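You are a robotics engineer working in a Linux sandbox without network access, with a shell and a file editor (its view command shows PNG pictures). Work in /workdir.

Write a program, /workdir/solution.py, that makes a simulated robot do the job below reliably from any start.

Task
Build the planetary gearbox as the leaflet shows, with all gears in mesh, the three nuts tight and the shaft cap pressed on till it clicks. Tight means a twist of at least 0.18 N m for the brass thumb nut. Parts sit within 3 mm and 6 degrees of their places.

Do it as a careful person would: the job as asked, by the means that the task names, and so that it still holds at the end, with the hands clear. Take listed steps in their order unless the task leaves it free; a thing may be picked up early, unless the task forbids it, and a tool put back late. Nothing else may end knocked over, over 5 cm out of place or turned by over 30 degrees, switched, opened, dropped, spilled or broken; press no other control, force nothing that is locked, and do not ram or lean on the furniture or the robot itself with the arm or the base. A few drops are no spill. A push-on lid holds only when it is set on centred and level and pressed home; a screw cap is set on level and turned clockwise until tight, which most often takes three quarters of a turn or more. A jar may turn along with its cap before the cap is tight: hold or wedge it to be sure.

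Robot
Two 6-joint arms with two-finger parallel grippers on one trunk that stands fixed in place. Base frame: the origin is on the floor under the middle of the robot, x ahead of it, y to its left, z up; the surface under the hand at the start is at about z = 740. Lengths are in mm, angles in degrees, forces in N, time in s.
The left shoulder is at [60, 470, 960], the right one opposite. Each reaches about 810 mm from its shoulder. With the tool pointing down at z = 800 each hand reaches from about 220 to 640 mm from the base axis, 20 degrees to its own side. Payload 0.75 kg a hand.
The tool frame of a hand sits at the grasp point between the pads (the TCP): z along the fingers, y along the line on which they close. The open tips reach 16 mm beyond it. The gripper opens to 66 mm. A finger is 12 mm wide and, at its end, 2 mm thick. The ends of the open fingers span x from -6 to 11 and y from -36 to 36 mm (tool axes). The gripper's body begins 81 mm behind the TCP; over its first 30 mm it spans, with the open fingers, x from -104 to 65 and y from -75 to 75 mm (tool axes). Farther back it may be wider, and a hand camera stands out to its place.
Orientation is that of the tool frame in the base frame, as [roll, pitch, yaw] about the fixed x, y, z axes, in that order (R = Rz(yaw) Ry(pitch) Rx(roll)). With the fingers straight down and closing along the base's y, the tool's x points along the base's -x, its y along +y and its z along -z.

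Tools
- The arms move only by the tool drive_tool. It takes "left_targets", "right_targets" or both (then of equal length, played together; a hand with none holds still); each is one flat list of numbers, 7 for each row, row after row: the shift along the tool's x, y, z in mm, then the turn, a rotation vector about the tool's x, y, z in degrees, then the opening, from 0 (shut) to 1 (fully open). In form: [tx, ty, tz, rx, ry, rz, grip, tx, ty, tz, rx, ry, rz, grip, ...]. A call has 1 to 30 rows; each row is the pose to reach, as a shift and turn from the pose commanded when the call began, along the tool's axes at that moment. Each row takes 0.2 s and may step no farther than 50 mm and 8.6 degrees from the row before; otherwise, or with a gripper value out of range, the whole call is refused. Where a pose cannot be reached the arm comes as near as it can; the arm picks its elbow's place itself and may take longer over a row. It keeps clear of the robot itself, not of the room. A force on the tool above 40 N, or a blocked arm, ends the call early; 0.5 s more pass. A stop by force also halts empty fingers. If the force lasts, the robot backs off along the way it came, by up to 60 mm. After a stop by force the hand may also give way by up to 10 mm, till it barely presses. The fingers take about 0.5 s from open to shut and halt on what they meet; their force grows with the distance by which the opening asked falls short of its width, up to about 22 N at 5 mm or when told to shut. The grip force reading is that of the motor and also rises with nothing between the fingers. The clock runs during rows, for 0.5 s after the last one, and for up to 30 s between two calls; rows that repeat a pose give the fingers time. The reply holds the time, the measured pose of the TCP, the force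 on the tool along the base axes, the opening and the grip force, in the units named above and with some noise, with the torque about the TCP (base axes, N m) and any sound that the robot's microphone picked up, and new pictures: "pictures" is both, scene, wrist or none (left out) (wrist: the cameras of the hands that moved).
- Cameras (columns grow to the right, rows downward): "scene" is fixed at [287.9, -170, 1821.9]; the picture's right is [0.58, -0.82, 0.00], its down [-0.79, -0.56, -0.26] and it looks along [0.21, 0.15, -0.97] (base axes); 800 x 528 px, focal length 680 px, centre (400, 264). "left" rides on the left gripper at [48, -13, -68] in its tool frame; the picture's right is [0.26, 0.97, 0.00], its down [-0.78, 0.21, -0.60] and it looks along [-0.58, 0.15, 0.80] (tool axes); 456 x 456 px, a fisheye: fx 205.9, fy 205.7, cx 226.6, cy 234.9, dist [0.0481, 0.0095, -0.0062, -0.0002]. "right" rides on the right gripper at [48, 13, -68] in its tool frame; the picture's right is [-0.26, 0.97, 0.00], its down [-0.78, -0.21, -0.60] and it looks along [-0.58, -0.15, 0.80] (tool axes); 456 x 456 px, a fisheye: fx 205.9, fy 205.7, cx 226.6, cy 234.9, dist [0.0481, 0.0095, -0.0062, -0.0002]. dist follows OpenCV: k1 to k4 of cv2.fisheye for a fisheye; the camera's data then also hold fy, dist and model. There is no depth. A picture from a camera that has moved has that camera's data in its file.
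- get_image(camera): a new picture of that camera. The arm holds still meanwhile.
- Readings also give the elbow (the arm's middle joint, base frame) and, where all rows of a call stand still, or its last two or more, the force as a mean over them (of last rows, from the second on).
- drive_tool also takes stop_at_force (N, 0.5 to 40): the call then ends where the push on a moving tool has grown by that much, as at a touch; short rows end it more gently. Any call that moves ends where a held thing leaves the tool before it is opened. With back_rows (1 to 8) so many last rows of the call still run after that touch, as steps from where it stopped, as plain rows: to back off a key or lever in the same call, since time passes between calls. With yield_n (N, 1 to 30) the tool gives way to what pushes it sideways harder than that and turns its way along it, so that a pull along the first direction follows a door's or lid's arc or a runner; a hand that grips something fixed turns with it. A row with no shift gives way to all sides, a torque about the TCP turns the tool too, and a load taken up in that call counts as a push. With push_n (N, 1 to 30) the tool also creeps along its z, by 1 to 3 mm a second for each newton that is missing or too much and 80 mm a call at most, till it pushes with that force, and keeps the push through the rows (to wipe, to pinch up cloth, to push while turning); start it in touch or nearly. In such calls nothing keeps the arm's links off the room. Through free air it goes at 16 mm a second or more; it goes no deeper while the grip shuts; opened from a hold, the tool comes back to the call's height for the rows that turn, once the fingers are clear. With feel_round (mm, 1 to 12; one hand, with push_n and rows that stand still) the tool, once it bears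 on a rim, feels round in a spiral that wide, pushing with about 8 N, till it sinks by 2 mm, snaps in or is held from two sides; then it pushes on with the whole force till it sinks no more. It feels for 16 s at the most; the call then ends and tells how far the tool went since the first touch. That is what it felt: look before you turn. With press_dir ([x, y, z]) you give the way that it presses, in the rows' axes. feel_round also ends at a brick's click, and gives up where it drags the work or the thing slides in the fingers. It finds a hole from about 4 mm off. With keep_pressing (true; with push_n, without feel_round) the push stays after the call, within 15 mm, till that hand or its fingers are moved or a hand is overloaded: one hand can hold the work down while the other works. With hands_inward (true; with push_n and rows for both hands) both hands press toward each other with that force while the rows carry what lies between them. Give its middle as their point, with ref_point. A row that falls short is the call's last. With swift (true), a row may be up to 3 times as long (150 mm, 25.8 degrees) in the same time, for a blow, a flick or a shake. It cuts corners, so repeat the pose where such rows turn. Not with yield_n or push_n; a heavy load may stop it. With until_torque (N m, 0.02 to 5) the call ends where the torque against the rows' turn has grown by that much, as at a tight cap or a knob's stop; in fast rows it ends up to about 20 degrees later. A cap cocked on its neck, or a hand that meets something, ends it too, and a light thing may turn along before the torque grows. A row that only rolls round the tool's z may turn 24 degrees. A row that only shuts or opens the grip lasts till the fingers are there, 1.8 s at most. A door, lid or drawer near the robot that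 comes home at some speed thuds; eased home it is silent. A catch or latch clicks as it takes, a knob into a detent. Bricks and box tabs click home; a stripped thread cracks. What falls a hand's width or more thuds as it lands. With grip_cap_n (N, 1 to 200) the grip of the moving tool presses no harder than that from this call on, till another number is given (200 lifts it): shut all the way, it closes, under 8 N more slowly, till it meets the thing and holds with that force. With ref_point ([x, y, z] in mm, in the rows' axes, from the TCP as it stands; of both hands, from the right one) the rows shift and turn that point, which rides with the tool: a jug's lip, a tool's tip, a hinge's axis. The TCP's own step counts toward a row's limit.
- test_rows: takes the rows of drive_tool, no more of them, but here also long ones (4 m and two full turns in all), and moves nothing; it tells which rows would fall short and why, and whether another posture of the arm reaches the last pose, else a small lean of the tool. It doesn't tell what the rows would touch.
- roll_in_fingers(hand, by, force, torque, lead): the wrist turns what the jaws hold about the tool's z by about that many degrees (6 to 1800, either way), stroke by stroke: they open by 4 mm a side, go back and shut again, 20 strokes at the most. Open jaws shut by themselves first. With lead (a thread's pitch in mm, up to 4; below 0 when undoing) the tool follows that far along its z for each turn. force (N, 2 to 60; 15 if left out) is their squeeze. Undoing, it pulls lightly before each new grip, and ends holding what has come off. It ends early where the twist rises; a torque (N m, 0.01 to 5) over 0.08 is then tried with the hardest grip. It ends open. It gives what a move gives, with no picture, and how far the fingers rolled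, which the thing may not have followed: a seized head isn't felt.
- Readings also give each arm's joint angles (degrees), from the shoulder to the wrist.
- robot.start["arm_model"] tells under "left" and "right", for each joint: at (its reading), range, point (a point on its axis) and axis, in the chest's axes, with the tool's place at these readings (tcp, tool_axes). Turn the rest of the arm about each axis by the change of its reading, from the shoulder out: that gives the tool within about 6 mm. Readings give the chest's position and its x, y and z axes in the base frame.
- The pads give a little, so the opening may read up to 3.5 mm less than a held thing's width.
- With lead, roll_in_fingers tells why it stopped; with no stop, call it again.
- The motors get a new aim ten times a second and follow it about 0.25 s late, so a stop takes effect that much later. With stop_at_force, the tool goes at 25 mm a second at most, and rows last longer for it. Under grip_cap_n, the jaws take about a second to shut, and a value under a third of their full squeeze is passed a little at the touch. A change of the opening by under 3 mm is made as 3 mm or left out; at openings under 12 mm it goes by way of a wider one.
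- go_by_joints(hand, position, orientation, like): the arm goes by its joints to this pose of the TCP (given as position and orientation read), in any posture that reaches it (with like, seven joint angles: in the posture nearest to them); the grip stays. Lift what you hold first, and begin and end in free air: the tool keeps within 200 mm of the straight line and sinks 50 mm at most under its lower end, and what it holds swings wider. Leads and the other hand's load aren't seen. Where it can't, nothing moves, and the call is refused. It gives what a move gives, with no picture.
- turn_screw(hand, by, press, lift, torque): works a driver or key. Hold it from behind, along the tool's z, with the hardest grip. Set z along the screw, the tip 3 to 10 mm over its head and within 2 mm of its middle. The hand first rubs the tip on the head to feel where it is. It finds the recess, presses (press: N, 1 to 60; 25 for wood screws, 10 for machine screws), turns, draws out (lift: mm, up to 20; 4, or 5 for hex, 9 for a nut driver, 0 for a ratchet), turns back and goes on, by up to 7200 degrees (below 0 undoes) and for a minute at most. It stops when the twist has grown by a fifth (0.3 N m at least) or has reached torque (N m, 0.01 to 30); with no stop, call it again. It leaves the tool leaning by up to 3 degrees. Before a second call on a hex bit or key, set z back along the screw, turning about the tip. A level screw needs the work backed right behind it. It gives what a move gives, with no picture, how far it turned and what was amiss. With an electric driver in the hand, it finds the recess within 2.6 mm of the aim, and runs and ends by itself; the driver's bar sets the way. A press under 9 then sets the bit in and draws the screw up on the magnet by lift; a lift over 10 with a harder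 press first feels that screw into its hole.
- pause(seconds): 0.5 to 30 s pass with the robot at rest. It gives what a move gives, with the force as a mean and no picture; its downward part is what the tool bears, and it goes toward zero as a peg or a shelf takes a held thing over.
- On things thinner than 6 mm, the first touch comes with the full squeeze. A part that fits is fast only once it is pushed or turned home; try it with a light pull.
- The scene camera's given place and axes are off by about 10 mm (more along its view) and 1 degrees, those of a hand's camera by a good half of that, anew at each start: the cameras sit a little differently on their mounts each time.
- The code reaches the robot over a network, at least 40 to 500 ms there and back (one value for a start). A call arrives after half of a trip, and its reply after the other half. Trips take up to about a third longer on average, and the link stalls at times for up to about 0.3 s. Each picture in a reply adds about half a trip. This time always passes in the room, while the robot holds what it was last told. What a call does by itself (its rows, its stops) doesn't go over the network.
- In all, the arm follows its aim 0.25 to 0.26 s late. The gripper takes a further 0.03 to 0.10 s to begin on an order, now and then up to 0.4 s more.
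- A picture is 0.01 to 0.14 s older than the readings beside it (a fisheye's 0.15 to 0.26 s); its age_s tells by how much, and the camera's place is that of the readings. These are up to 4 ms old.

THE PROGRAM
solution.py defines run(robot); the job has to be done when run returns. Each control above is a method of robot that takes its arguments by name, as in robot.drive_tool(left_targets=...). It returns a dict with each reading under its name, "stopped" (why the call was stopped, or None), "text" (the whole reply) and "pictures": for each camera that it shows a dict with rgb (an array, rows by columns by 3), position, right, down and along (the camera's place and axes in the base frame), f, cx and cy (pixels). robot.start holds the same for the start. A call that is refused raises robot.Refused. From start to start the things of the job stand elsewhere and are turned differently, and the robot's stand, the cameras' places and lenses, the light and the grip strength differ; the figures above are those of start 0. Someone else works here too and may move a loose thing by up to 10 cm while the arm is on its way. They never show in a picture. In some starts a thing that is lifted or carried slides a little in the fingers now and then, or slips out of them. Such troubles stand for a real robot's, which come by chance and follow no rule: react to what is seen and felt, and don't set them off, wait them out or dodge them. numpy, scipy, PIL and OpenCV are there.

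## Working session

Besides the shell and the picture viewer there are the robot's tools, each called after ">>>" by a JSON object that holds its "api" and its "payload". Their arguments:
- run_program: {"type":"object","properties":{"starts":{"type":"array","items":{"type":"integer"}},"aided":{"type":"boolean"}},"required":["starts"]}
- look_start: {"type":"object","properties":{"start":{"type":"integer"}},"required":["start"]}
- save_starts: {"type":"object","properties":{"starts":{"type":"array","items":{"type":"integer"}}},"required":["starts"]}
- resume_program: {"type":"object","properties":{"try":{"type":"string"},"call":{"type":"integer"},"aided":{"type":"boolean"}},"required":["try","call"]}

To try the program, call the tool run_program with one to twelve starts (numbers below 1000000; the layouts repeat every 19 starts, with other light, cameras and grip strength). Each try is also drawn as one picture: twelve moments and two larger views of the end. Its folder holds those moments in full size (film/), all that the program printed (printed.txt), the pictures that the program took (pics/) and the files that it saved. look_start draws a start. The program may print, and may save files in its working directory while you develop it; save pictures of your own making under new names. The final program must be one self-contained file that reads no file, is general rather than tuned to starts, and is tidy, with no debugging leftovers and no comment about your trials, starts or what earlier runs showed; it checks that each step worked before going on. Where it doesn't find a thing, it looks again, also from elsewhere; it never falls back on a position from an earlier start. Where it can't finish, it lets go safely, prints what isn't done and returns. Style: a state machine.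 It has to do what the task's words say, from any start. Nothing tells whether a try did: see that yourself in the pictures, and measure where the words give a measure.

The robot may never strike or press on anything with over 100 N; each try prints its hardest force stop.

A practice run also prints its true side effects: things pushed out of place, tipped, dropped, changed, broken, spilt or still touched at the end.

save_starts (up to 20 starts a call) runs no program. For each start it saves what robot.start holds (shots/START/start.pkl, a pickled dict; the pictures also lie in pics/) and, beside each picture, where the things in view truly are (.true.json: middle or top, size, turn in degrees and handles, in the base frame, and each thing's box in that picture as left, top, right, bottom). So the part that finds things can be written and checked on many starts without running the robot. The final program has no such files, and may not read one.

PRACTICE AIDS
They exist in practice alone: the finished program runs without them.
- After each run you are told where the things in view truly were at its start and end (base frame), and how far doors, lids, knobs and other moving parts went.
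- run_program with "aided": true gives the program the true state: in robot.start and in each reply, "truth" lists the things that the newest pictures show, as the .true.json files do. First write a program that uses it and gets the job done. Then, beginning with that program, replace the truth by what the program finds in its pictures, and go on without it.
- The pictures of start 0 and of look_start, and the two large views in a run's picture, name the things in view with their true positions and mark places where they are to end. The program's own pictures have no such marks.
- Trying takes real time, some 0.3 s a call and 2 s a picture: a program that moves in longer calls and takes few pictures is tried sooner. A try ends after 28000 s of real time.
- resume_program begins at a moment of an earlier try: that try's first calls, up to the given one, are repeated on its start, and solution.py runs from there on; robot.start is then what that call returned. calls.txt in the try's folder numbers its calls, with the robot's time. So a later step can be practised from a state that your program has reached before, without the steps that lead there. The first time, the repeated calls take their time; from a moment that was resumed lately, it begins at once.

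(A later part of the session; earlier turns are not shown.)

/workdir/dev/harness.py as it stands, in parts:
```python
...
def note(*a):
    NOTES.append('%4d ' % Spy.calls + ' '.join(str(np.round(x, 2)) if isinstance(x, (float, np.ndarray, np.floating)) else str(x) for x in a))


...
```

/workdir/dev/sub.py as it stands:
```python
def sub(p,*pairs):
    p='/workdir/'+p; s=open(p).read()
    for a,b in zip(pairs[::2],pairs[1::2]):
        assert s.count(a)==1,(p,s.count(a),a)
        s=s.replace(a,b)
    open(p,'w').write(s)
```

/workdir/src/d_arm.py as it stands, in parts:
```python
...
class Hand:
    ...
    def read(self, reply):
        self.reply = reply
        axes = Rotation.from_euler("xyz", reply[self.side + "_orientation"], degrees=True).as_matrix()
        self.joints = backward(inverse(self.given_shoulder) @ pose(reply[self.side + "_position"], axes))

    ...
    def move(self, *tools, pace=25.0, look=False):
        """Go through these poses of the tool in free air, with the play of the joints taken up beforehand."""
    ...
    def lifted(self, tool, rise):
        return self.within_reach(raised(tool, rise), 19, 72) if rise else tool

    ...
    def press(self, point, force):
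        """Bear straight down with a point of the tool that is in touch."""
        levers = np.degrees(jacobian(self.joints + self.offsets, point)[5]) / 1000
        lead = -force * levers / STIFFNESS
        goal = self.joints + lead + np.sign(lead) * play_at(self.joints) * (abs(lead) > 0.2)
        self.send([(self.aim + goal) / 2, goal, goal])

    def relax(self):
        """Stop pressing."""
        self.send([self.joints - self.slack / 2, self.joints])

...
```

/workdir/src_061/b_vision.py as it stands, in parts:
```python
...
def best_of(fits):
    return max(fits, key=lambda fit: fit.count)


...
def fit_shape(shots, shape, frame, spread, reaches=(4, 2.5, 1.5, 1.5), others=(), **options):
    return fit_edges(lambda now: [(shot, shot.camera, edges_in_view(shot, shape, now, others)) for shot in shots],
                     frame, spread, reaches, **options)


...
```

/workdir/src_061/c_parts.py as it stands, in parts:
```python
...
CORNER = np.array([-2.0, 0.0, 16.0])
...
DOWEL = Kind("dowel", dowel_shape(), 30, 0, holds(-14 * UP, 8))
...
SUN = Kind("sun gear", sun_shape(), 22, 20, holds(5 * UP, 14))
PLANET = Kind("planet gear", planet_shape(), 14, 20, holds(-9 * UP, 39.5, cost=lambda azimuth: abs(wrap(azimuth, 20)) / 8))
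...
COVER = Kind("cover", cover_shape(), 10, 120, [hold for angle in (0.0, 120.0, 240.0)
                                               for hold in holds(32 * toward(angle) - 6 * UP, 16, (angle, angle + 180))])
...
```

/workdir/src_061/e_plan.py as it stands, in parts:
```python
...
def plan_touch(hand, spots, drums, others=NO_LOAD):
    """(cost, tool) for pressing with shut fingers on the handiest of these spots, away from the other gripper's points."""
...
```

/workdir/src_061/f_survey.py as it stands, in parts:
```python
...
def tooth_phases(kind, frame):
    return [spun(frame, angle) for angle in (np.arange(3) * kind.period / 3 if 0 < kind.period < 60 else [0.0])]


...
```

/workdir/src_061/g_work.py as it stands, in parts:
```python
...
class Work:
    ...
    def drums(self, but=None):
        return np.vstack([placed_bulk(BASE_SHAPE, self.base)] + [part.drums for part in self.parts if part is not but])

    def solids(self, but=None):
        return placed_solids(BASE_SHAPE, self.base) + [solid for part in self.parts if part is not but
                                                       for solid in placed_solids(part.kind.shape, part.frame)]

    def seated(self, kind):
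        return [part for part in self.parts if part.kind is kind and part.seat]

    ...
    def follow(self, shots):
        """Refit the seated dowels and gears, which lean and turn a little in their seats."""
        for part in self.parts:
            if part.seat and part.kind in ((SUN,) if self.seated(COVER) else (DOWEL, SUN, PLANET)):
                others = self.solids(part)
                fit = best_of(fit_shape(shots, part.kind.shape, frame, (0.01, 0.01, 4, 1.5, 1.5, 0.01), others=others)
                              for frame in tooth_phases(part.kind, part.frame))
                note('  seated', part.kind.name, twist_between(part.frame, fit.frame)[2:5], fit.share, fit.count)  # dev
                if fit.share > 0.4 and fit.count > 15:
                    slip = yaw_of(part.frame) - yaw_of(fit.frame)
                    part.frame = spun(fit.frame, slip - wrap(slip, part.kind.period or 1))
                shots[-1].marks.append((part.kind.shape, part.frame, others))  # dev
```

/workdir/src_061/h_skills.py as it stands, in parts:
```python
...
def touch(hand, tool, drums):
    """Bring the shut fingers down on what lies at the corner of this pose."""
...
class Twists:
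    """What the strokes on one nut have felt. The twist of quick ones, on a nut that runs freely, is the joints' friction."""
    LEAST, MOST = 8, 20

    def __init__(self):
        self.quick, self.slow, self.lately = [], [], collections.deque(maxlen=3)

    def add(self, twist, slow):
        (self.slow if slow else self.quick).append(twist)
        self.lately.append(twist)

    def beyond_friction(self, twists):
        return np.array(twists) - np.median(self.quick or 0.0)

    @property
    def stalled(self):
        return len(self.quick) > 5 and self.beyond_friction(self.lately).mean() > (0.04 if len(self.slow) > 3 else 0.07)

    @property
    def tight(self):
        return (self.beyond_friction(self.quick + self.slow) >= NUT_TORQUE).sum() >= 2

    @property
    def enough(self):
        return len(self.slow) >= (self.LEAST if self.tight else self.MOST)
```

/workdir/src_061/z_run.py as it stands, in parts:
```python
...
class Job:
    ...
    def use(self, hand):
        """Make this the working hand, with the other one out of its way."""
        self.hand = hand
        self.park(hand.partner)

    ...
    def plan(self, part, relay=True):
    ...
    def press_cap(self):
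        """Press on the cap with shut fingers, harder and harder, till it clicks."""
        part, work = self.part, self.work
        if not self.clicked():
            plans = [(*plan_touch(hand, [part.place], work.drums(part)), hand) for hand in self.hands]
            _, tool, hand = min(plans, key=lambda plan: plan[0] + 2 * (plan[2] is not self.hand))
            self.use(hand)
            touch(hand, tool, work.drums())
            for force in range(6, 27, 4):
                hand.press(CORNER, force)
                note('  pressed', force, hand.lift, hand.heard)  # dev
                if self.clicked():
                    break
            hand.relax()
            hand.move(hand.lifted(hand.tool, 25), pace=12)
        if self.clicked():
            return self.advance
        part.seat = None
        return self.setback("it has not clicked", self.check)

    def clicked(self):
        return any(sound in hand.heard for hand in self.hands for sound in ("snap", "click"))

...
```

```bash
cd /workdir && cat > /tmp/e1.py <<'EOF'
exec(open('dev/sub.py').read())
sub('src/g_work.py',
'''        """Refit the seated dowels and gears, which lean and turn a little in their seats."""
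        for part in self.parts:
            if part.seat and part.kind in ((SUN,) if self.seated(COVER) else (DOWEL, SUN, PLANET)):
                others = self.solids(part)
                fit = best_of(fit_shape(shots, part.kind.shape, frame, (0.01, 0.01, 4, 1.5, 1.5, 0.01), others=others)
                              for frame in tooth_phases(part.kind, part.frame))
''','''        """Refit the seated dowels and gears, which lean and turn a little in their seats. The cover hides how they are turned."""
        covered = self.seated(COVER)
        for part in self.parts:
            if part.seat and part.kind in ((SUN,) if covered else (DOWEL, SUN, PLANET)):
                others, spread = self.solids(part), (0.01, 0.01, 0.01 if covered else 4, 1.5, 1.5, 0.01)
                fit = best_of(fit_shape(shots, part.kind.shape, frame, spread, others=others)
                              for frame in ([part.frame] if covered else tooth_phases(part.kind, part.frame)))
''')
sub('src/h_skills.py',"LEAST, MOST = 8, 20","LEAST, MOST = 12, 20")
sub('src/z_run.py',
'''        """Press on the cap with shut fingers, harder and harder, till it clicks."""
        part, work = self.part, self.work
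        if not self.clicked():
            plans = [(*plan_touch(hand, [part.place], work.drums(part)), hand) for hand in self.hands]
            _, tool, hand = min(plans, key=lambda plan: plan[0] + 2 * (plan[2] is not self.hand))
            self.use(hand)
            touch(hand, tool, work.drums())
            for force in range(6, 27, 4):
                hand.press(CORNER, force)
                note('  pressed', force, hand.lift, hand.heard)  # dev
                if self.clicked():
                    break
            hand.relax()
            hand.move(hand.lifted(hand.tool, 25), pace=12)
''','''        """Press on the cap with shut fingers, harder and harder, till it has clicked."""
        part, work = self.part, self.work
        plans = [(*plan_touch(hand, [part.place], work.drums(part)), hand) for hand in self.hands]
        _, tool, hand = min(plans, key=lambda plan: plan[0] + 2 * (plan[2] is not self.hand))
        self.use(hand)
        touch(hand, tool, work.drums())
        for force in range(6, 27, 4):
            hand.press(CORNER, force)
            note('  pressed', force, hand.lift, hand.heard)  # dev
            if force >= 10 and self.clicked():
                break
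        hand.relax()
        hand.move(hand.lifted(hand.tool, 25), pace=12)
''')
EOF
python3 /tmp/e1.py
ctx(){ ./nt.sh 61 $1 175 | grep -v -e '== locate' -e sighted -e PRINT -e ' stroke ' -e ' nut \[' -e '== choose' -e '== advance' | awk -v a=$2 -v b=$3 '$1>=a && $1<=b'; echo; }
ctx 1001 1235 1300; ctx 1007 590 690; ctx 1008 355 385;  ctx 1008 680 705
```

```text
1258   lowered to 2.6 owed 8.1: 23.6(-0.8 -0.7) 22.5(-0.1 0.4) 20.9(0.3 -0.1) 19.2(0.2 -0.1) 17.9(0.3 -0.1) 14.4(0.8 -0.2) 11.7(1.5 -0.2) 11.9(0.7 -0.5) 11.6(-1.2 -0.6) J 11.6
1260 == check 16 right t 2757.4
1263   result [-1.26 -1.12  1.61] lean 8.98 yaw -163.51 0.81 319
1263 !! it does not sit right
1263 == take 16 right t 2763.7
1263   carry right 3.28  [-13.   0.  57.] lean 28 width 26 [  50.   49.   67.  -21.   29. -148.] [  50.   54.   53.  -15.   47. -151.]
1268   beside -0.26
1269   gripped -0.26 25.7
1271 == hover 16 right t 2775.9
1274 == insert 16 right t 2781.1

 590   measured [ -90.24 -151.16    5.93] lean 0.0 yaw -0.0 0.92 260
 590 == take 13 left t 1182.4
 590   carry left 7.64  [35. 64. 63.] lean 44 width 26 [ -57.   67.   45.  -20.   29. -145.] [ -34.   45.   77.  -45.   26. -112.]
 592   beside -0.03
 593   gripped -0.03 24.5
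 595 == hover 13 left t 1191.0
 598 == insert 13 left t 1197.3
 606 !! stopped in row 1 (left hand): the held thing left the tool
 606 == recover 13 left t 1204.5
 608 == search 13 left t 1207.0
 611   search 0.51@34,63n 0.37@38,61n 0.27@22,35n
 615   measured [34.8  63.42 62.7 ] lean 0.0 yaw 0.0 0.97 257
 615 == take 13 left t 1228.7
 615   carry left 2.31  [35. 65. 64.] lean 37 width 26 [-47.  50.  64.  40.  44. 120.] [-49.  54.  56.  42.  54. 110.]
 622   beside -2.72
 628   beside -2.13
 629   gripped -2.13 24.5
 631 == hover 13 left t 1247.2
 632 == find_base 13 left t 1250.0
 633 !! stopped in row 7 (left hand): the held thing left the tool
 633 == recover 13 left t 1252.5
 633 == search 13 left t 1252.5
 637   search 0.60@16,77n 0.46@14,77n 0.28@32,-52n
 641   measured [15.89 77.04 63.14] lean 0.0 yaw 0.0 0.94 244
 641 == take 13 left t 1281.5
 641   carry left 5.37  [35. 65. 64.] lean 37 width 26 [-28.  61.  43. -34.  74. -88.] [ -38.   45.   74.   -9.   27. -158.]
 650   beside -1.04
 651   gripped -1.04 24.5
 653 == hover 13 left t 1302.8
 654 == find_base 13 left t 1306.4
 655 == hover 13 left t 1308.8
 658 == insert 13 left t 1315.2
 673   lowered to -0.1 owed 2.8: 9.2(-2.3 -0.4) 5.0(0.6 -0.5) 5.5(0.9 0.7) 5.8(-0.4 0.6) 4.8(0.3 -0.1) 4.2(0.4 -0.4) 3.9(-0.8 0.1) J 2.8(0.2 -1.1) 2.4(0.3 -1.1) J 2.3(-0.8 0.3
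 676 == check 13 left t 1336.6
 679   result [-0.06  0.19  0.32] lean 0.07 yaw 15.15 0.98 228
 679 == tighten 13 left t 1342.9
 679   strokes left 12.67 37 46.0 [ -36.   42.   80.  -25.   28. -135.] holder [ -3. -67.  -0.] [29. 58. 62. 53. 52. 82.]
 687   touched 1.15 5.1

 366 !! stopped in row 7 (left hand): the held thing left the tool
 366 == recover 6 left t 756.1
 368 == search 6 left t 759.0
 373   search 0.39@-21,-27b
 376   measured [-19.14 -29.98  21.04] lean 0.0 yaw -0.07 0.63 237
 382   measured [-19.31 -29.93  21.12] lean 0.0 yaw 0.01 0.68 269
 382 == take 6 left t 811.7
 382   carry left 2.27  [-19. -31.  26.] lean 37 width 22 [-46.  60.  52.  10.  32. 160.] [-46.  59.  52.  10.  32. 160.]

 680   beside -2.36
 686   beside -0.26
 687   gripped -0.26 15.0
 689 !! stopped in row 3 (right hand): the held thing left the tool
 689 == recover 12 right t 1442.4
 691 == search 12 right t 1445.5
 694   search 0.35@99,-328c 0.12@131,-390c 0.12@29,-328c
 698   measured [  98.65 -329.11    7.2 ] lean 0.0 yaw 58.8 0.87 923
 698 == take 12 right t 1468.2
 698   carry right 10.05  [-1.  1. 45.] lean 37 width 16 [  18.   45.   86.  -42.   18. -123.] [  53.   68.   31.  -32.   61. -115.]
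 704   beside 0.54
 705   gripped 0.54 15.0
```

```bash
cd /workdir && ls && wc -l src/*.py && cat build.py && diff -r src src_061
```

```text
build.py
dev
nt.sh
old
pics
runs
shots
solution.py
src
src_058
src_061
start0
v
   158 src/a_geom.py
   367 src/b_vision.py
   277 src/c_parts.py
   351 src/d_arm.py
   168 src/e_plan.py
   200 src/f_survey.py
   243 src/g_work.py
   145 src/h_skills.py
   512 src/z_run.py
  2421 total
import sys,glob,re
# build.py            -> final solution.py (dev lines stripped)
# build.py dev [f...] -> with the logging harness and the given scripts (main(robot) overrides the state machine)
src=''.join(open(f).read() for f in sorted(glob.glob('/workdir/src/[a-z]_*.py')))
if len(sys.argv)>1:
    src+=open('/workdir/dev/harness.py').read()+''.join('\n'+open(f).read() for f in sys.argv[2:])
else: src=re.sub(r'.*# dev\n','',src)
compile(src,'solution.py','exec'); open('/workdir/solution.py','w').write(src); print(len(src.split('\n')),'lines')
diff -r src/d_arm.py src_061/d_arm.py
223c223
<     def send(self, aims, look=False, **options):
---
>     def send(self, aims, look=False, swift=False):
225c225,226
<         steps, rest = [self.aim], 2 if row_count(self.aim, aims[-1]) < 0.5 else 4
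---
>         steps, options = [self.aim], {"swift": True} if swift else {}
>         rest = 2 if row_count(self.aim, aims[-1]) < 0.5 else 4
227c228
<             count = row_count(steps[-1], aim) / (3 if options.get("swift") else 1)
---
>             count = row_count(steps[-1], aim) / (3 if swift else 1)
296c297
<     def sweep(self, tools, opening, look=False, **options):
---
>     def sweep(self, tools, opening, look=False):
302c303
<         return self.send([self.aim, *aims], look, swift=True, **options)
---
>         return self.send([self.aim, *aims], look, swift=True)
diff -r src/g_work.py src_061/g_work.py
232,233c232
<         """Refit the seated dowels and gears, which lean and turn a little in their seats. The cover hides how they are turned."""
<         covered = self.seated(COVER)
---
>         """Refit the seated dowels and gears, which lean and turn a little in their seats."""
235,238c234,237
<             if part.seat and part.kind in ((SUN,) if covered else (DOWEL, SUN, PLANET)):
<                 others, spread = self.solids(part), (0.01, 0.01, 0.01 if covered else 4, 1.5, 1.5, 0.01)
<                 fit = best_of(fit_shape(shots, part.kind.shape, frame, spread, others=others)
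<                               for frame in ([part.frame] if covered else tooth_phases(part.kind, part.frame)))
---
>             if part.seat and part.kind in ((SUN,) if self.seated(COVER) else (DOWEL, SUN, PLANET)):
>                 others = self.solids(part)
>                 fit = best_of(fit_shape(shots, part.kind.shape, frame, (0.01, 0.01, 4, 1.5, 1.5, 0.01), others=others)
>                               for frame in tooth_phases(part.kind, part.frame))
diff -r src/h_skills.py src_061/h_skills.py
123c123
<     LEAST, MOST = 12, 20
---
>     LEAST, MOST = 8, 20
diff -r src/z_run.py src_061/z_run.py
447c447
<         """Press on the cap with shut fingers, harder and harder, till it has clicked."""
---
>         """Press on the cap with shut fingers, harder and harder, till it clicks."""
449,459c449,460
<         plans = [(*plan_touch(hand, [part.place], work.drums(part)), hand) for hand in self.hands]
<         _, tool, hand = min(plans, key=lambda plan: plan[0] + 2 * (plan[2] is not self.hand))
<         self.use(hand)
<         touch(hand, tool, work.drums())
<         for force in range(6, 27, 4):
<             hand.press(CORNER, force)
<             note('  pressed', force, hand.lift, hand.heard)  # dev
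<             if force >= 10 and self.clicked():
<                 break
<         hand.relax()
<         hand.move(hand.lifted(hand.tool, 25), pace=12)
---
>         if not self.clicked():
>             plans = [(*plan_touch(hand, [part.place], work.drums(part)), hand) for hand in self.hands]
>             _, tool, hand = min(plans, key=lambda plan: plan[0] + 2 * (plan[2] is not self.hand))
>             self.use(hand)
>             touch(hand, tool, work.drums())
>             for force in range(6, 27, 4):
>                 hand.press(CORNER, force)
>                 note('  pressed', force, hand.lift, hand.heard)  # dev
>                 if self.clicked():
>                     break
>             hand.relax()
>             hand.move(hand.lifted(hand.tool, 25), pace=12)
```

```bash
cd /workdir && cat src/a_geom.py src/d_arm.py
```

```text
import collections
import functools

import cv2
import numpy as np
from scipy import ndimage
from scipy.spatial import ConvexHull
from scipy.spatial.distance import cdist
from scipy.spatial.transform import Rotation

# --------------------------------------------------------------------------------------
# Poses (4 x 4 matrices, mm and degrees) and the kinematics of an arm
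# --------------------------------------------------------------------------------------
UP = np.array([0.0, 0.0, 1.0])
UPPER_ARM = np.array([59.55, 0.0, 300.0])
FOREARM = 300.0
WRIST_TO_TCP = 199.75
JOINT_LOW = np.array([-170.0, -100.0, 16.0, -170.0, 7.0, -172.0])
JOINT_HIGH = np.array([170.0, 72.0, 170.0, 170.0, 122.0, 172.0])


def turn(vector):
    """The rotation matrix of a rotation vector."""
    return cv2.Rodrigues(np.radians(np.asarray(vector, float)))[0]


def turn_of(matrix):
    """The rotation vector of a rotation matrix."""
    return Rotation.from_matrix(matrix[:3, :3]).as_rotvec(degrees=True)


def about_z(angle):
    c, s = np.cos(np.radians(angle)), np.sin(np.radians(angle))
    return np.array([[c, -s, 0.0], [s, c, 0.0], [0.0, 0.0, 1.0]])


def about_y(angle):
    c, s = np.cos(np.radians(angle)), np.sin(np.radians(angle))
    return np.array([[c, 0.0, s], [0.0, 1.0, 0.0], [-s, 0.0, c]])


def pose(place=(0, 0, 0), axes=None):
    result = np.eye(4)
    result[:3, 3] = place
    if axes is not None:
        result[:3, :3] = axes
    return result


def inverse(frame):
    return pose(-frame[:3, :3].T @ frame[:3, 3], frame[:3, :3].T)


def apply(frame, points):
    return np.asarray(points, float) @ frame[:3, :3].T + frame[:3, 3]


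def nudged(frame, twist):
    """The frame turned about its origin by twist[:3] and shifted by twist[3:]."""
    return pose(frame[:3, 3] + twist[3:], turn(twist[:3]) @ frame[:3, :3])


def twist_between(first, second):
    return np.r_[turn_of(second[:3, :3] @ first[:3, :3].T), second[:3, 3] - first[:3, 3]]


def shifted(frame, shift):
    return pose(frame[:3, 3] + shift, frame[:3, :3])


def raised(frame, height):
    return shifted(frame, height * UP)


def spun(frame, angle):
    """The frame turned about its own z."""
    return frame @ pose(axes=about_z(angle))


def wrap(angle, period=360.0):
    return (angle + period / 2) % period - period / 2


def length(vector):
    return float(np.linalg.norm(vector))


def unit(vector):
    return vector / (np.linalg.norm(vector, axis=-1, keepdims=True) + 1e-12)


def heading(vector):
    return float(np.degrees(np.arctan2(vector[1], vector[0])))


def toward(angle):
    """Level unit vectors with these headings."""
    angle = np.radians(angle)
    return np.stack([np.cos(angle), np.sin(angle), np.zeros_like(angle)], -1)


def levelled(frame):
    """The frame stood upright."""
    return pose(frame[:3, 3], turn(unit(np.cross(frame[:3, 2], UP)) * lean_of(frame)) @ frame[:3, :3])


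def yaw_of(frame):
    return heading(levelled(frame)[:, 0])


def lean_of(frame):
    return float(np.degrees(np.arccos(np.clip(frame[2, 2], -1, 1))))


def tool_axes(azimuth, lean, camera_up=True):
    """Fingers leaning from straight down toward the azimuth, closing along a level line."""
    return about_z(azimuth) @ about_y(180 - lean) @ about_z(180 * camera_up)


def forward(joints):
    """The tool's pose, seen from the shoulder."""
    upper = about_z(joints[0]) @ about_y(joints[1])
    fore = upper @ about_y(joints[2])
    tool = fore @ about_z(joints[3]) @ about_y(joints[4]) @ about_z(joints[5])
    return pose(upper @ UPPER_ARM + FOREARM * fore[:, 2] + WRIST_TO_TCP * tool[:, 2], tool)


def backward(tool):
    """The joints for tool poses seen from the shoulder; a straight elbow where it is too far."""
    x, y, z = np.moveaxis(tool[..., :3, 3] - WRIST_TO_TCP * tool[..., :3, 2], -1, 0)
    upper, crook = length(UPPER_ARM), np.arctan2(UPPER_ARM[0], UPPER_ARM[2])
    bend = np.arccos(np.clip((x * x + y * y + z * z - upper ** 2 - FOREARM ** 2) / (2 * upper * FOREARM), -1, 1))
    waist = np.arctan2(y, x)
    shoulder = np.arctan2(np.hypot(x, y), z) - np.arctan2(FOREARM * np.sin(bend), upper + FOREARM * np.cos(bend)) - crook
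    pitch = (shoulder + bend + crook)[..., None]
    out = np.cos(waist)[..., None] * tool[..., 0, :3] + np.sin(waist)[..., None] * tool[..., 1, :3]
    aside = np.cos(waist)[..., None] * tool[..., 1, :3] - np.sin(waist)[..., None] * tool[..., 0, :3]
    across = np.cos(pitch) * out - np.sin(pitch) * tool[..., 2, :3]
    along = np.sin(pitch) * out + np.cos(pitch) * tool[..., 2, :3]
    return np.degrees(np.stack([waist, shoulder, bend + crook, np.arctan2(aside[..., 2], across[..., 2]),
                                np.arccos(np.clip(along[..., 2], -1, 1)), np.arctan2(along[..., 1], -along[..., 0])], -1))


def joint_room(joints):
    """How far the joints stay inside their ranges (below 0: outside)."""
    return np.minimum(joints - JOINT_LOW, JOINT_HIGH - joints).min(-1)


def jacobian(joints, point=(0, 0, 0)):
    """Turn (degrees) and shift of a point of the tool per degree of each joint, seen from the shoulder."""
    upper = about_z(joints[0]) @ about_y(joints[1])
    fore = upper @ about_y(joints[2])
    tool = forward(joints)
    elbow = upper @ UPPER_ARM
    wrist = elbow + FOREARM * fore[:, 2]
    axes = np.array([UP, upper[:, 1], upper[:, 1], fore[:, 2], fore @ about_z(joints[3])[:, 1], tool[:3, 2]])
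    arms = apply(tool, point) - np.array([0 * UP, 0 * UP, elbow, wrist, wrist, wrist])
    return np.vstack([axes.T, np.radians(np.cross(axes, arms)).T])


# --------------------------------------------------------------------------------------
# One arm: its true geometry, its moves and its camera
# --------------------------------------------------------------------------------------
FULL_GAP = 66.0
STILL = np.array([0.015, 0.03, 0.03, 0.08, 0.05, 0.15])
STIFFNESS = np.array([1.4, 4.3, 2.8, 0.45, 1.7, 0.15])
CROSSING_LEVEL, CROSSING_ROOM = 28.0, 13.0
BODY_FRONT, BODY_TOP = 200.0, 890.0
GRIPPER_CORNERS = np.array([(0, -75, -90, 1), (0, 75, -90, 1), (-104, 0, -96, 1), (0, 0, 0, 1)]).T
NO_LOAD = np.zeros((0, 3))
NO_DRUMS = np.zeros((0, 4))


class Trouble(Exception):
    """A move was stopped, or something is not as the step needs it."""


@functools.lru_cache(None)
def gripper_points(gap):
    """Points on the fingers, then on the underside of the gripper's body, in the tool frame."""
    sections = np.array([(-2, 8, 0, 2, 16), (-22, 18, 5, 25, -36), (-27, 28, 6, 31, -50), (-34, 28, 8, 30, -72)], float)
    depths = np.r_[16:-36:-3.5, -36:-73:-6]
    points = []
    for low, high, inner, outer, z in zip(*(np.interp(-depths, -sections[:, 4], column) for column in sections.T)):
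        for x, y in ((low, inner), (low, (inner + outer) / 2), (low, outer), ((low + high) / 2, outer), (high, inner), (high, outer)):
            points += [(x, y + gap / 2, z), (x, -y - gap / 2, z)]
    body = [(x, y, z) for x, z in ((-104, -96), (-92, -90), (-78, -84), (-60, -81), (-45, -81), (-96, -112), (-86, -128))
            for y in (-22, -11, 0, 11, 22)]
    body += [(x, y, -81) for x in (-30, 10) for y in range(-75, 76, 10)]
    body += [(x, y, z) for x, z in ((65, -81), (60, -64), (35, -62)) for y in (-30, -15, 0, 15, 30)]
    return np.array(points, float), np.array(body, float)


def clearance(points, drums):
    """How near the points come to drums (x, y, top, radius) that stand on the table."""
    low, high = points.min(0), points.max(0)
    near = (drums[:, 2] > low[2] - 40) & (np.maximum(low[:2] - drums[:, :2], drums[:, :2] - high[:2]).max(1) < drums[:, 3] + 40)
    if not near.any():
        return 40.0
    drums = drums[near]
    aside = np.hypot(points[:, :1] - drums[:, 0], points[:, 1:2] - drums[:, 1]) - drums[:, 3]
    above = points[:, 2:] - drums[:, 2]
    return float(np.where((aside > 0) & (above > 0), np.hypot(aside, above), np.maximum(aside, above)).min())


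def camera_pose(picture):
    axes = np.array([picture["right"], picture["down"], picture["along"]]).T
    return pose(picture["position"], Rotation.from_matrix(axes).as_matrix())


def shoulder_load(joints):
    """The arm's weight on its shoulder joint, in units of the upper arm's."""
    return np.sin(np.radians(joints[1] + 11)) + 0.85 * np.sin(np.radians(joints[1] + joints[2])) + 0.1


def play_at(joints):
    """How far friction keeps each joint behind its aim."""
    return np.array([0.22, 0.13 + 0.38 * abs(shoulder_load(joints)), 0.55, 0.13, 0.12, 0.26])


def command_for(aim):
    """The pose to command, so that the arm sags to this aim of its joints."""
    return forward(aim - (0, 0.8 * shoulder_load(aim), 0.6, 0, 0.15, 0))


def row_count(first, second):
    """How many rows it takes from one set of joint angles to another."""
    step = twist_between(forward(first), forward(second))
    return max(length(step[:3]) / 8.0, length(step[3:]) / 47.0, abs(second - first).max() / 14.0)


def still_owed(owed, sent, sunk):
    """How far an arm has been sent down without sinking; below 0 while its play is not used up."""
    return max(owed + sent - sunk, 0.0 if sunk > 1.2 else -np.inf)


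def ahead_of(tool):
    """The level direction in which the fingers point."""
    return unit(tool[:3, 2] * (1, 1, 0))


class Hand:
    """Poses are true ones in the frame of the work; joints are as they are read.

    A joint lags behind its aim by its play. slack is the reading less the aim.
    """

    def __init__(self, robot, side):
        self.robot, self.side = robot, side
        self.sign = 1 if side == "left" else -1
        self.given_shoulder = pose((60.0, 470.0 * self.sign, 960.0))
        self.shoulder, self.offsets = self.given_shoulder, np.zeros(6)
        self.slack, self.opening = np.zeros(6), FULL_GAP
        self.reply = self.joints = self.partner = self.fingers = None
        self.read(robot.start)
        picture = robot.start["pictures"][side]
        self.lens = Lens(picture)
        self.given_mount = self.mount = inverse(self.tool) @ camera_pose(picture)
        self.sightings, self.heard = [], ""

    def read(self, reply):
        self.reply = reply
        axes = Rotation.from_euler("xyz", reply[self.side + "_orientation"], degrees=True).as_matrix()
        self.joints = backward(inverse(self.given_shoulder) @ pose(reply[self.side + "_position"], axes))

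    @property
    def aim(self):
        return self.joints - self.slack

    @property
    def tool(self):
        return self.tool_at(self.joints)

    @property
    def gap(self):
        return self.reply[self.side + "_finger_gap"]

    @property
    def lift(self):
        """The upward force on the tool."""
        return self.reply[self.side + "_force"][2]

    @property
    def twist(self):
        """The torque on the tool about the upright."""
        return self.reply[self.side + "_ft_torque"][2]

    @property
    def idle(self):
        """How far the aim can be lowered before the shoulder follows."""
        return max(0.0, -(self.slack + play_at(self.joints))[1] * jacobian(self.joints)[5, 1] - 2)

    @property
    def side_of_wrist(self):
        return np.sign(self.joints[5])

    def tool_at(self, joints):
        return self.shoulder @ forward(joints + self.offsets)

    def joints_for(self, tool):
        joints = backward(inverse(self.shoulder) @ tool) - self.offsets
        joints[..., 5] = wrap(joints[..., 5])
        return joints

    def strain(self, tools):
        """How ill these poses of the tool suit the arm; infinite where it cannot take them."""
        joints = self.joints_for(tools)
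        corners = self.given_shoulder @ inverse(self.shoulder) @ tools @ GRIPPER_CORNERS
        off_body = np.maximum(corners[..., 0, :] - BODY_FRONT, corners[..., 2, :] - BODY_TOP).min(-1)
        room = np.minimum(joint_room(joints), off_body / 2)
        strain = (np.maximum(55 - joints[..., 2], 0) / 16) ** 2 + (np.maximum(28 - joints[..., 4], 0) / 8) ** 2
        strain += (np.maximum(12 - room, 0) / 4.5) ** 2 + (np.maximum(abs(joints[..., 3]) - 50, 0) / 30) ** 2
        strain += (np.maximum(125 - abs(joints[..., 5]), 0) / 60) ** 2
        return np.where(room > 1.5, strain, np.inf)

    def bearing_to(self, place):
        """The heading from the shoulder to a place."""
        return heading(np.asarray(place)[:2] - self.shoulder[:2, 3])

    def from_robot(self, place):
        """A place of the robot's base frame in the frame of the work."""
        return apply(self.shoulder @ inverse(self.given_shoulder), place)

    def within_reach(self, tool, bend=24.0, dip=70.0):
        """The pose, drawn toward the shoulder till the elbow is bent and the upper arm clear of its stop."""
        inward = -toward(self.bearing_to(tool[:3, 3]))
        for _ in range(150):
            joints = self.joints_for(tool)
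            if joints[1] < dip and joints[2] > bend:
                break
            tool = shifted(tool, 3 * inward)
        return tool

    def view_pose(self, place, height, swing=20.0, lean=35.0):
        """A pose above the place with the camera looking down on it, or as near as the arm gets."""
        axes = tool_axes(self.bearing_to(place) - self.sign * swing, lean)
        return self.within_reach(pose((place[0], place[1], height), axes), 28, 63)

    def park_pose(self):
        """Out of the other arm's way, and low enough to pass under what may hang beside the worktop."""
        place = self.from_robot((360, 430 * self.sign, 922))
        return self.view_pose(place, place[2], lean=30)

    # ----- pictures and calibration

    def shot(self, reply=None):
        picture = (reply or self.robot.get_image(camera=self.side))["pictures"][self.side]
        joints = backward(inverse(self.given_shoulder) @ camera_pose(picture) @ inverse(self.given_mount))
        return self.locate(Shot(picture["rgb"], self.lens, joints, self.gap))

    def locate(self, shot):
        shot.locate(self.tool_at(shot.joints) @ self.mount, self.mount)
        return shot

    def learn(self, shot, fit):
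        """Refit shoulder, joint offsets and camera mount to all sightings of the base; return the worst miss."""
        spread = np.linalg.inv(fit.information + 1e-4 * np.eye(6)) + np.diag(np.square([0.1] * 3 + [0.4] * 3))
        self.sightings.append((shot.joints, inverse(shot.camera) @ fit.frame, np.linalg.cholesky(np.linalg.inv(spread)).T))
        finger_weight = np.linalg.cholesky(self.fingers.information + np.diag([2.0] * 3 + [0.01] * 3)).T

        def model(change):
            return (nudged(self.shoulder, change[:6]), self.offsets + np.r_[0, change[6:11]],
                    nudged(self.mount, change[11:]))

        def misses(change):
            shoulder, offsets, mount = model(change)
            seen = [weight @ own_twist(shoulder @ forward(joints + offsets) @ mount @ base, np.eye(4))
                    for joints, base, weight in self.sightings]
            return np.concatenate([miss / np.sqrt(1 + length(miss) / 6) for miss in seen]
                                  + [shoulder[2, :2] / 0.005, [(shoulder[2, 3] + DISC_LEVEL - 960) / 12], offsets / 2.5,
                                     finger_weight @ twist_between(np.eye(4), self.fingers.frame @ inverse(mount))])
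        for _ in range(3):
            now = misses(np.zeros(17))
            slopes = np.array([(misses(0.01 * step) - now) / 0.01 for step in np.eye(17)]).T
            self.shoulder, self.offsets, self.mount = model(-np.linalg.solve(slopes.T @ slopes + 1e-4 * np.eye(17),
                                                                             slopes.T @ now))
        return max(length((self.tool_at(joints) @ self.mount @ base)[:2, 3]) for joints, base, _ in self.sightings)

    # ----- moves

    def send(self, aims, look=False, **options):
        """Drive through these aims of the joints. With look, return a picture from the last one."""
        steps, rest = [self.aim], 2 if row_count(self.aim, aims[-1]) < 0.5 else 4
        for aim in list(aims) + [aims[-1]] * rest * look:
            count = row_count(steps[-1], aim) / (3 if options.get("swift") else 1)
            steps += list(np.linspace(steps[-1], aim, int(count) + 2)[1:])
        for first in range(0, len(steps) - 1, 30):
            start, chunk = inverse(command_for(steps[first])), steps[first + 1:first + 31]
            moves = [start @ command_for(aim) for aim in chunk]
            rows = [float(value) for move in moves for value in (*move[:3, 3], *turn_of(move), self.opening / FULL_GAP)]
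            if look and first + 31 >= len(steps):
                options["pictures"] = "wrist"
            reply = self.robot.drive_tool(**{self.side + "_targets": rows}, **options)
            for hand, aim in ((self, chunk[-1]), (self.partner, self.partner.aim)):
                hand.read(reply)
                hand.slack = np.zeros(6) if reply["stopped"] else wrap(hand.joints - aim)
            if "out of reach" in reply["text"]:
                self.slack = np.clip(self.slack, -play_at(self.joints), play_at(self.joints))
            self.heard += " ".join(line for line in reply["text"].split("\n") if line.startswith("heard"))
            if reply["stopped"]:
                raise Trouble(reply["stopped"].split(";")[0])
        return self.shot(self.reply) if look else None

    def move(self, *tools, pace=25.0, look=False):
        """Go through these poses of the tool in free air, with the play of the joints taken up beforehand."""
        path = [self.joints] + [np.clip(self.joints_for(tool), JOINT_LOW, JOINT_HIGH) for tool in tools]
        aims, lead = [], -self.slack
        for here, goal in zip(path, path[1:]):
            lead = np.where(abs(goal - here) > STILL, np.sign(goal - here) * play_at(goal), lead)
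            count = max(row_count(here, goal) * 1.1, length(forward(goal)[:3, 3] - forward(here)[:3, 3]) / pace)
            aims += list(np.linspace(here, goal, int(count) + 2)[1:] + lead)
        shot = self.send(aims, look)
        moved, play = self.joints - path[0], play_at(self.joints)
        nearby = np.where(abs(moved) > 0.6 * play, -np.sign(moved) * play, self.slack)
        self.slack = np.clip(np.where(abs(np.diff(path, axis=0)).sum(0) > 1.5, (self.slack - lead) / 2, nearby), -play, play)
        return shot

    def face_ahead(self):
        """Bring an arm that points outward to the front round what may stand beside the worktop: back, folded, ahead."""
        if self.sign * self.joints[0] > 15:
            back = np.r_[85.0 * self.sign, self.joints[1:]]
            path = [self.joints, back, *(np.array([waist, -50, 135, 0, 95, back[5]]) for waist in (back[0], 0))]
            self.send(np.vstack([np.linspace(first, second, 20)[1:] for first, second in zip(path, path[1:])]))
            self.slack = np.clip(self.slack, -play_at(self.joints), play_at(self.joints))

    def lifted(self, tool, rise):
        return self.within_reach(raised(tool, rise), 19, 72) if rise else tool

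    def is_clear(self, tool, drums, load, slack=0.0):
        placed = apply(tool, np.vstack([*gripper_points(round(self.opening)), load]))
        return placed[:, 2].min() > CROSSING_LEVEL - slack and clearance(placed, drums) > CROSSING_ROOM - slack

    def rise_to_clear(self, tool, drums, load=NO_LOAD):
        """By how much the gripper and its load must be lifted from this pose to be well clear of all drums."""
        return next((rise for rise in range(0, 200, 6) if self.is_clear(self.lifted(tool, rise), drums, load)), 200)

    def travel(self, goal, drums, load=NO_LOAD, look=False):
        """Rise till the gripper and its load clear all drums, cross over and come down to the goal."""
        tools = self.tool, goal
        rises = [self.rise_to_clear(tool, drums, load) for tool in tools]
        for _ in range(40):
            ends = np.clip(self.joints_for(np.array([self.lifted(*end) for end in zip(tools, rises)])), JOINT_LOW, JOINT_HIGH)
            if all(self.is_clear(self.tool_at(joints), drums, load, 3) for joints in np.linspace(*ends, 2 * int(row_count(*ends)) + 3)):
                break
            rises[int(tools[1][2, 3] + rises[1] < tools[0][2, 3] + rises[0])] += 12
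        up, down = ([self.lifted(tool, rise * share) for share in (0, 1 / 3, 2 / 3, 1)] if rise else [tool]
                    for tool, rise in zip(tools, rises))
        return self.move(*up[1:], *down[::-1], pace=40, look=look)

    def peek(self, tool, drums, load=NO_LOAD):
        """A picture from this pose, or from as far above it as is safe."""
        return self.travel(self.lifted(tool, self.rise_to_clear(tool, drums, load)), drums, load, look=True)

    def sweep(self, tools, opening, look=False, **options):
        """Set the fingers, then swing through these poses, of which the first is about the present one."""
        joints = self.joints_for(np.array(tools))
        self.opening = opening
        steps = np.diff(joints, axis=0)
        aims = joints[1:] + 1.1 * play_at(joints.mean(0)) * np.tanh(50 * steps / abs(steps).max(1, keepdims=True))
        return self.send([self.aim, *aims], look, swift=True, **options)

    def steered(self, point, shift, roll=0.0):
        """An aim that shifts a point of the tool: down by the arm, sideways by the wrist, which has little play."""
        axes = self.tool[:3, :3]
        sway = np.radians(np.cross(axes.T, axes @ (point + (0, 0, WRIST_TO_TCP))))
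        tilt = np.linalg.solve(sway[:2, :2].T, shift[:2] - roll * sway[2, :2])
        spin = np.r_[tilt, roll]
        aim = forward(self.aim) @ pose(-WRIST_TO_TCP * UP) @ pose(axes=turn(spin)) @ pose(WRIST_TO_TCP * UP)
        return backward(raised(aim, shift[2] - spin @ sway[:, 2]))

    def glide(self, point, shift, roll=0.0):
        """One small step of a point of the tool."""
        self.send([self.steered(point, shift, roll)])

    def jiggle(self, point, shift, radius, roll, phase):
        """Such a step, with a small circle round its end and a roll to and fro."""
        self.send([self.steered(point, shift + radius * toward(phase + angle), roll * np.sin(np.radians(angle)))
                   for angle in np.arange(60.0, 361.0, 60.0)] + [self.steered(point, shift)])

    def settle(self, point, spot, beyond=0.0):
        """Let a point of the tool down to the spot, and up to so far beyond it till it bears; return how far above the spot it is."""
        owed = -self.idle
        for _ in range(30):
            miss = spot - apply(self.tool, point)
            near = beyond and miss[2] > -2.5
            if miss[2] > beyond - 0.8 or owed > (3 if near else 9):
                break
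            down = float(np.clip(-0.55 * miss[2], 1.6, 5.0))
            self.glide(point, np.r_[0.6 * miss[:2] * (owed < 2), -down])
            above = (apply(self.tool, point) - spot)[2]
            owed = still_owed(owed, down, -miss[2] - above)
            if beyond and not near and above < 2.5:
                owed = min(owed, 1.0)
        return (apply(self.tool, point) - spot)[2]

    def press(self, point, force):
        """Bear straight down with a point of the tool that is in touch."""
        levers = np.degrees(jacobian(self.joints + self.offsets, point)[5]) / 1000
        lead = -force * levers / STIFFNESS
        goal = self.joints + lead + np.sign(lead) * play_at(self.joints) * (abs(lead) > 0.2)
        self.send([(self.aim + goal) / 2, goal, goal])

    def relax(self):
        """Stop pressing."""
        self.send([self.joints - self.slack / 2, self.joints])

    def grip(self, opening, look=False):
        self.opening = float(np.clip(opening, 0, FULL_GAP))
        return self.send([self.aim], look)
```

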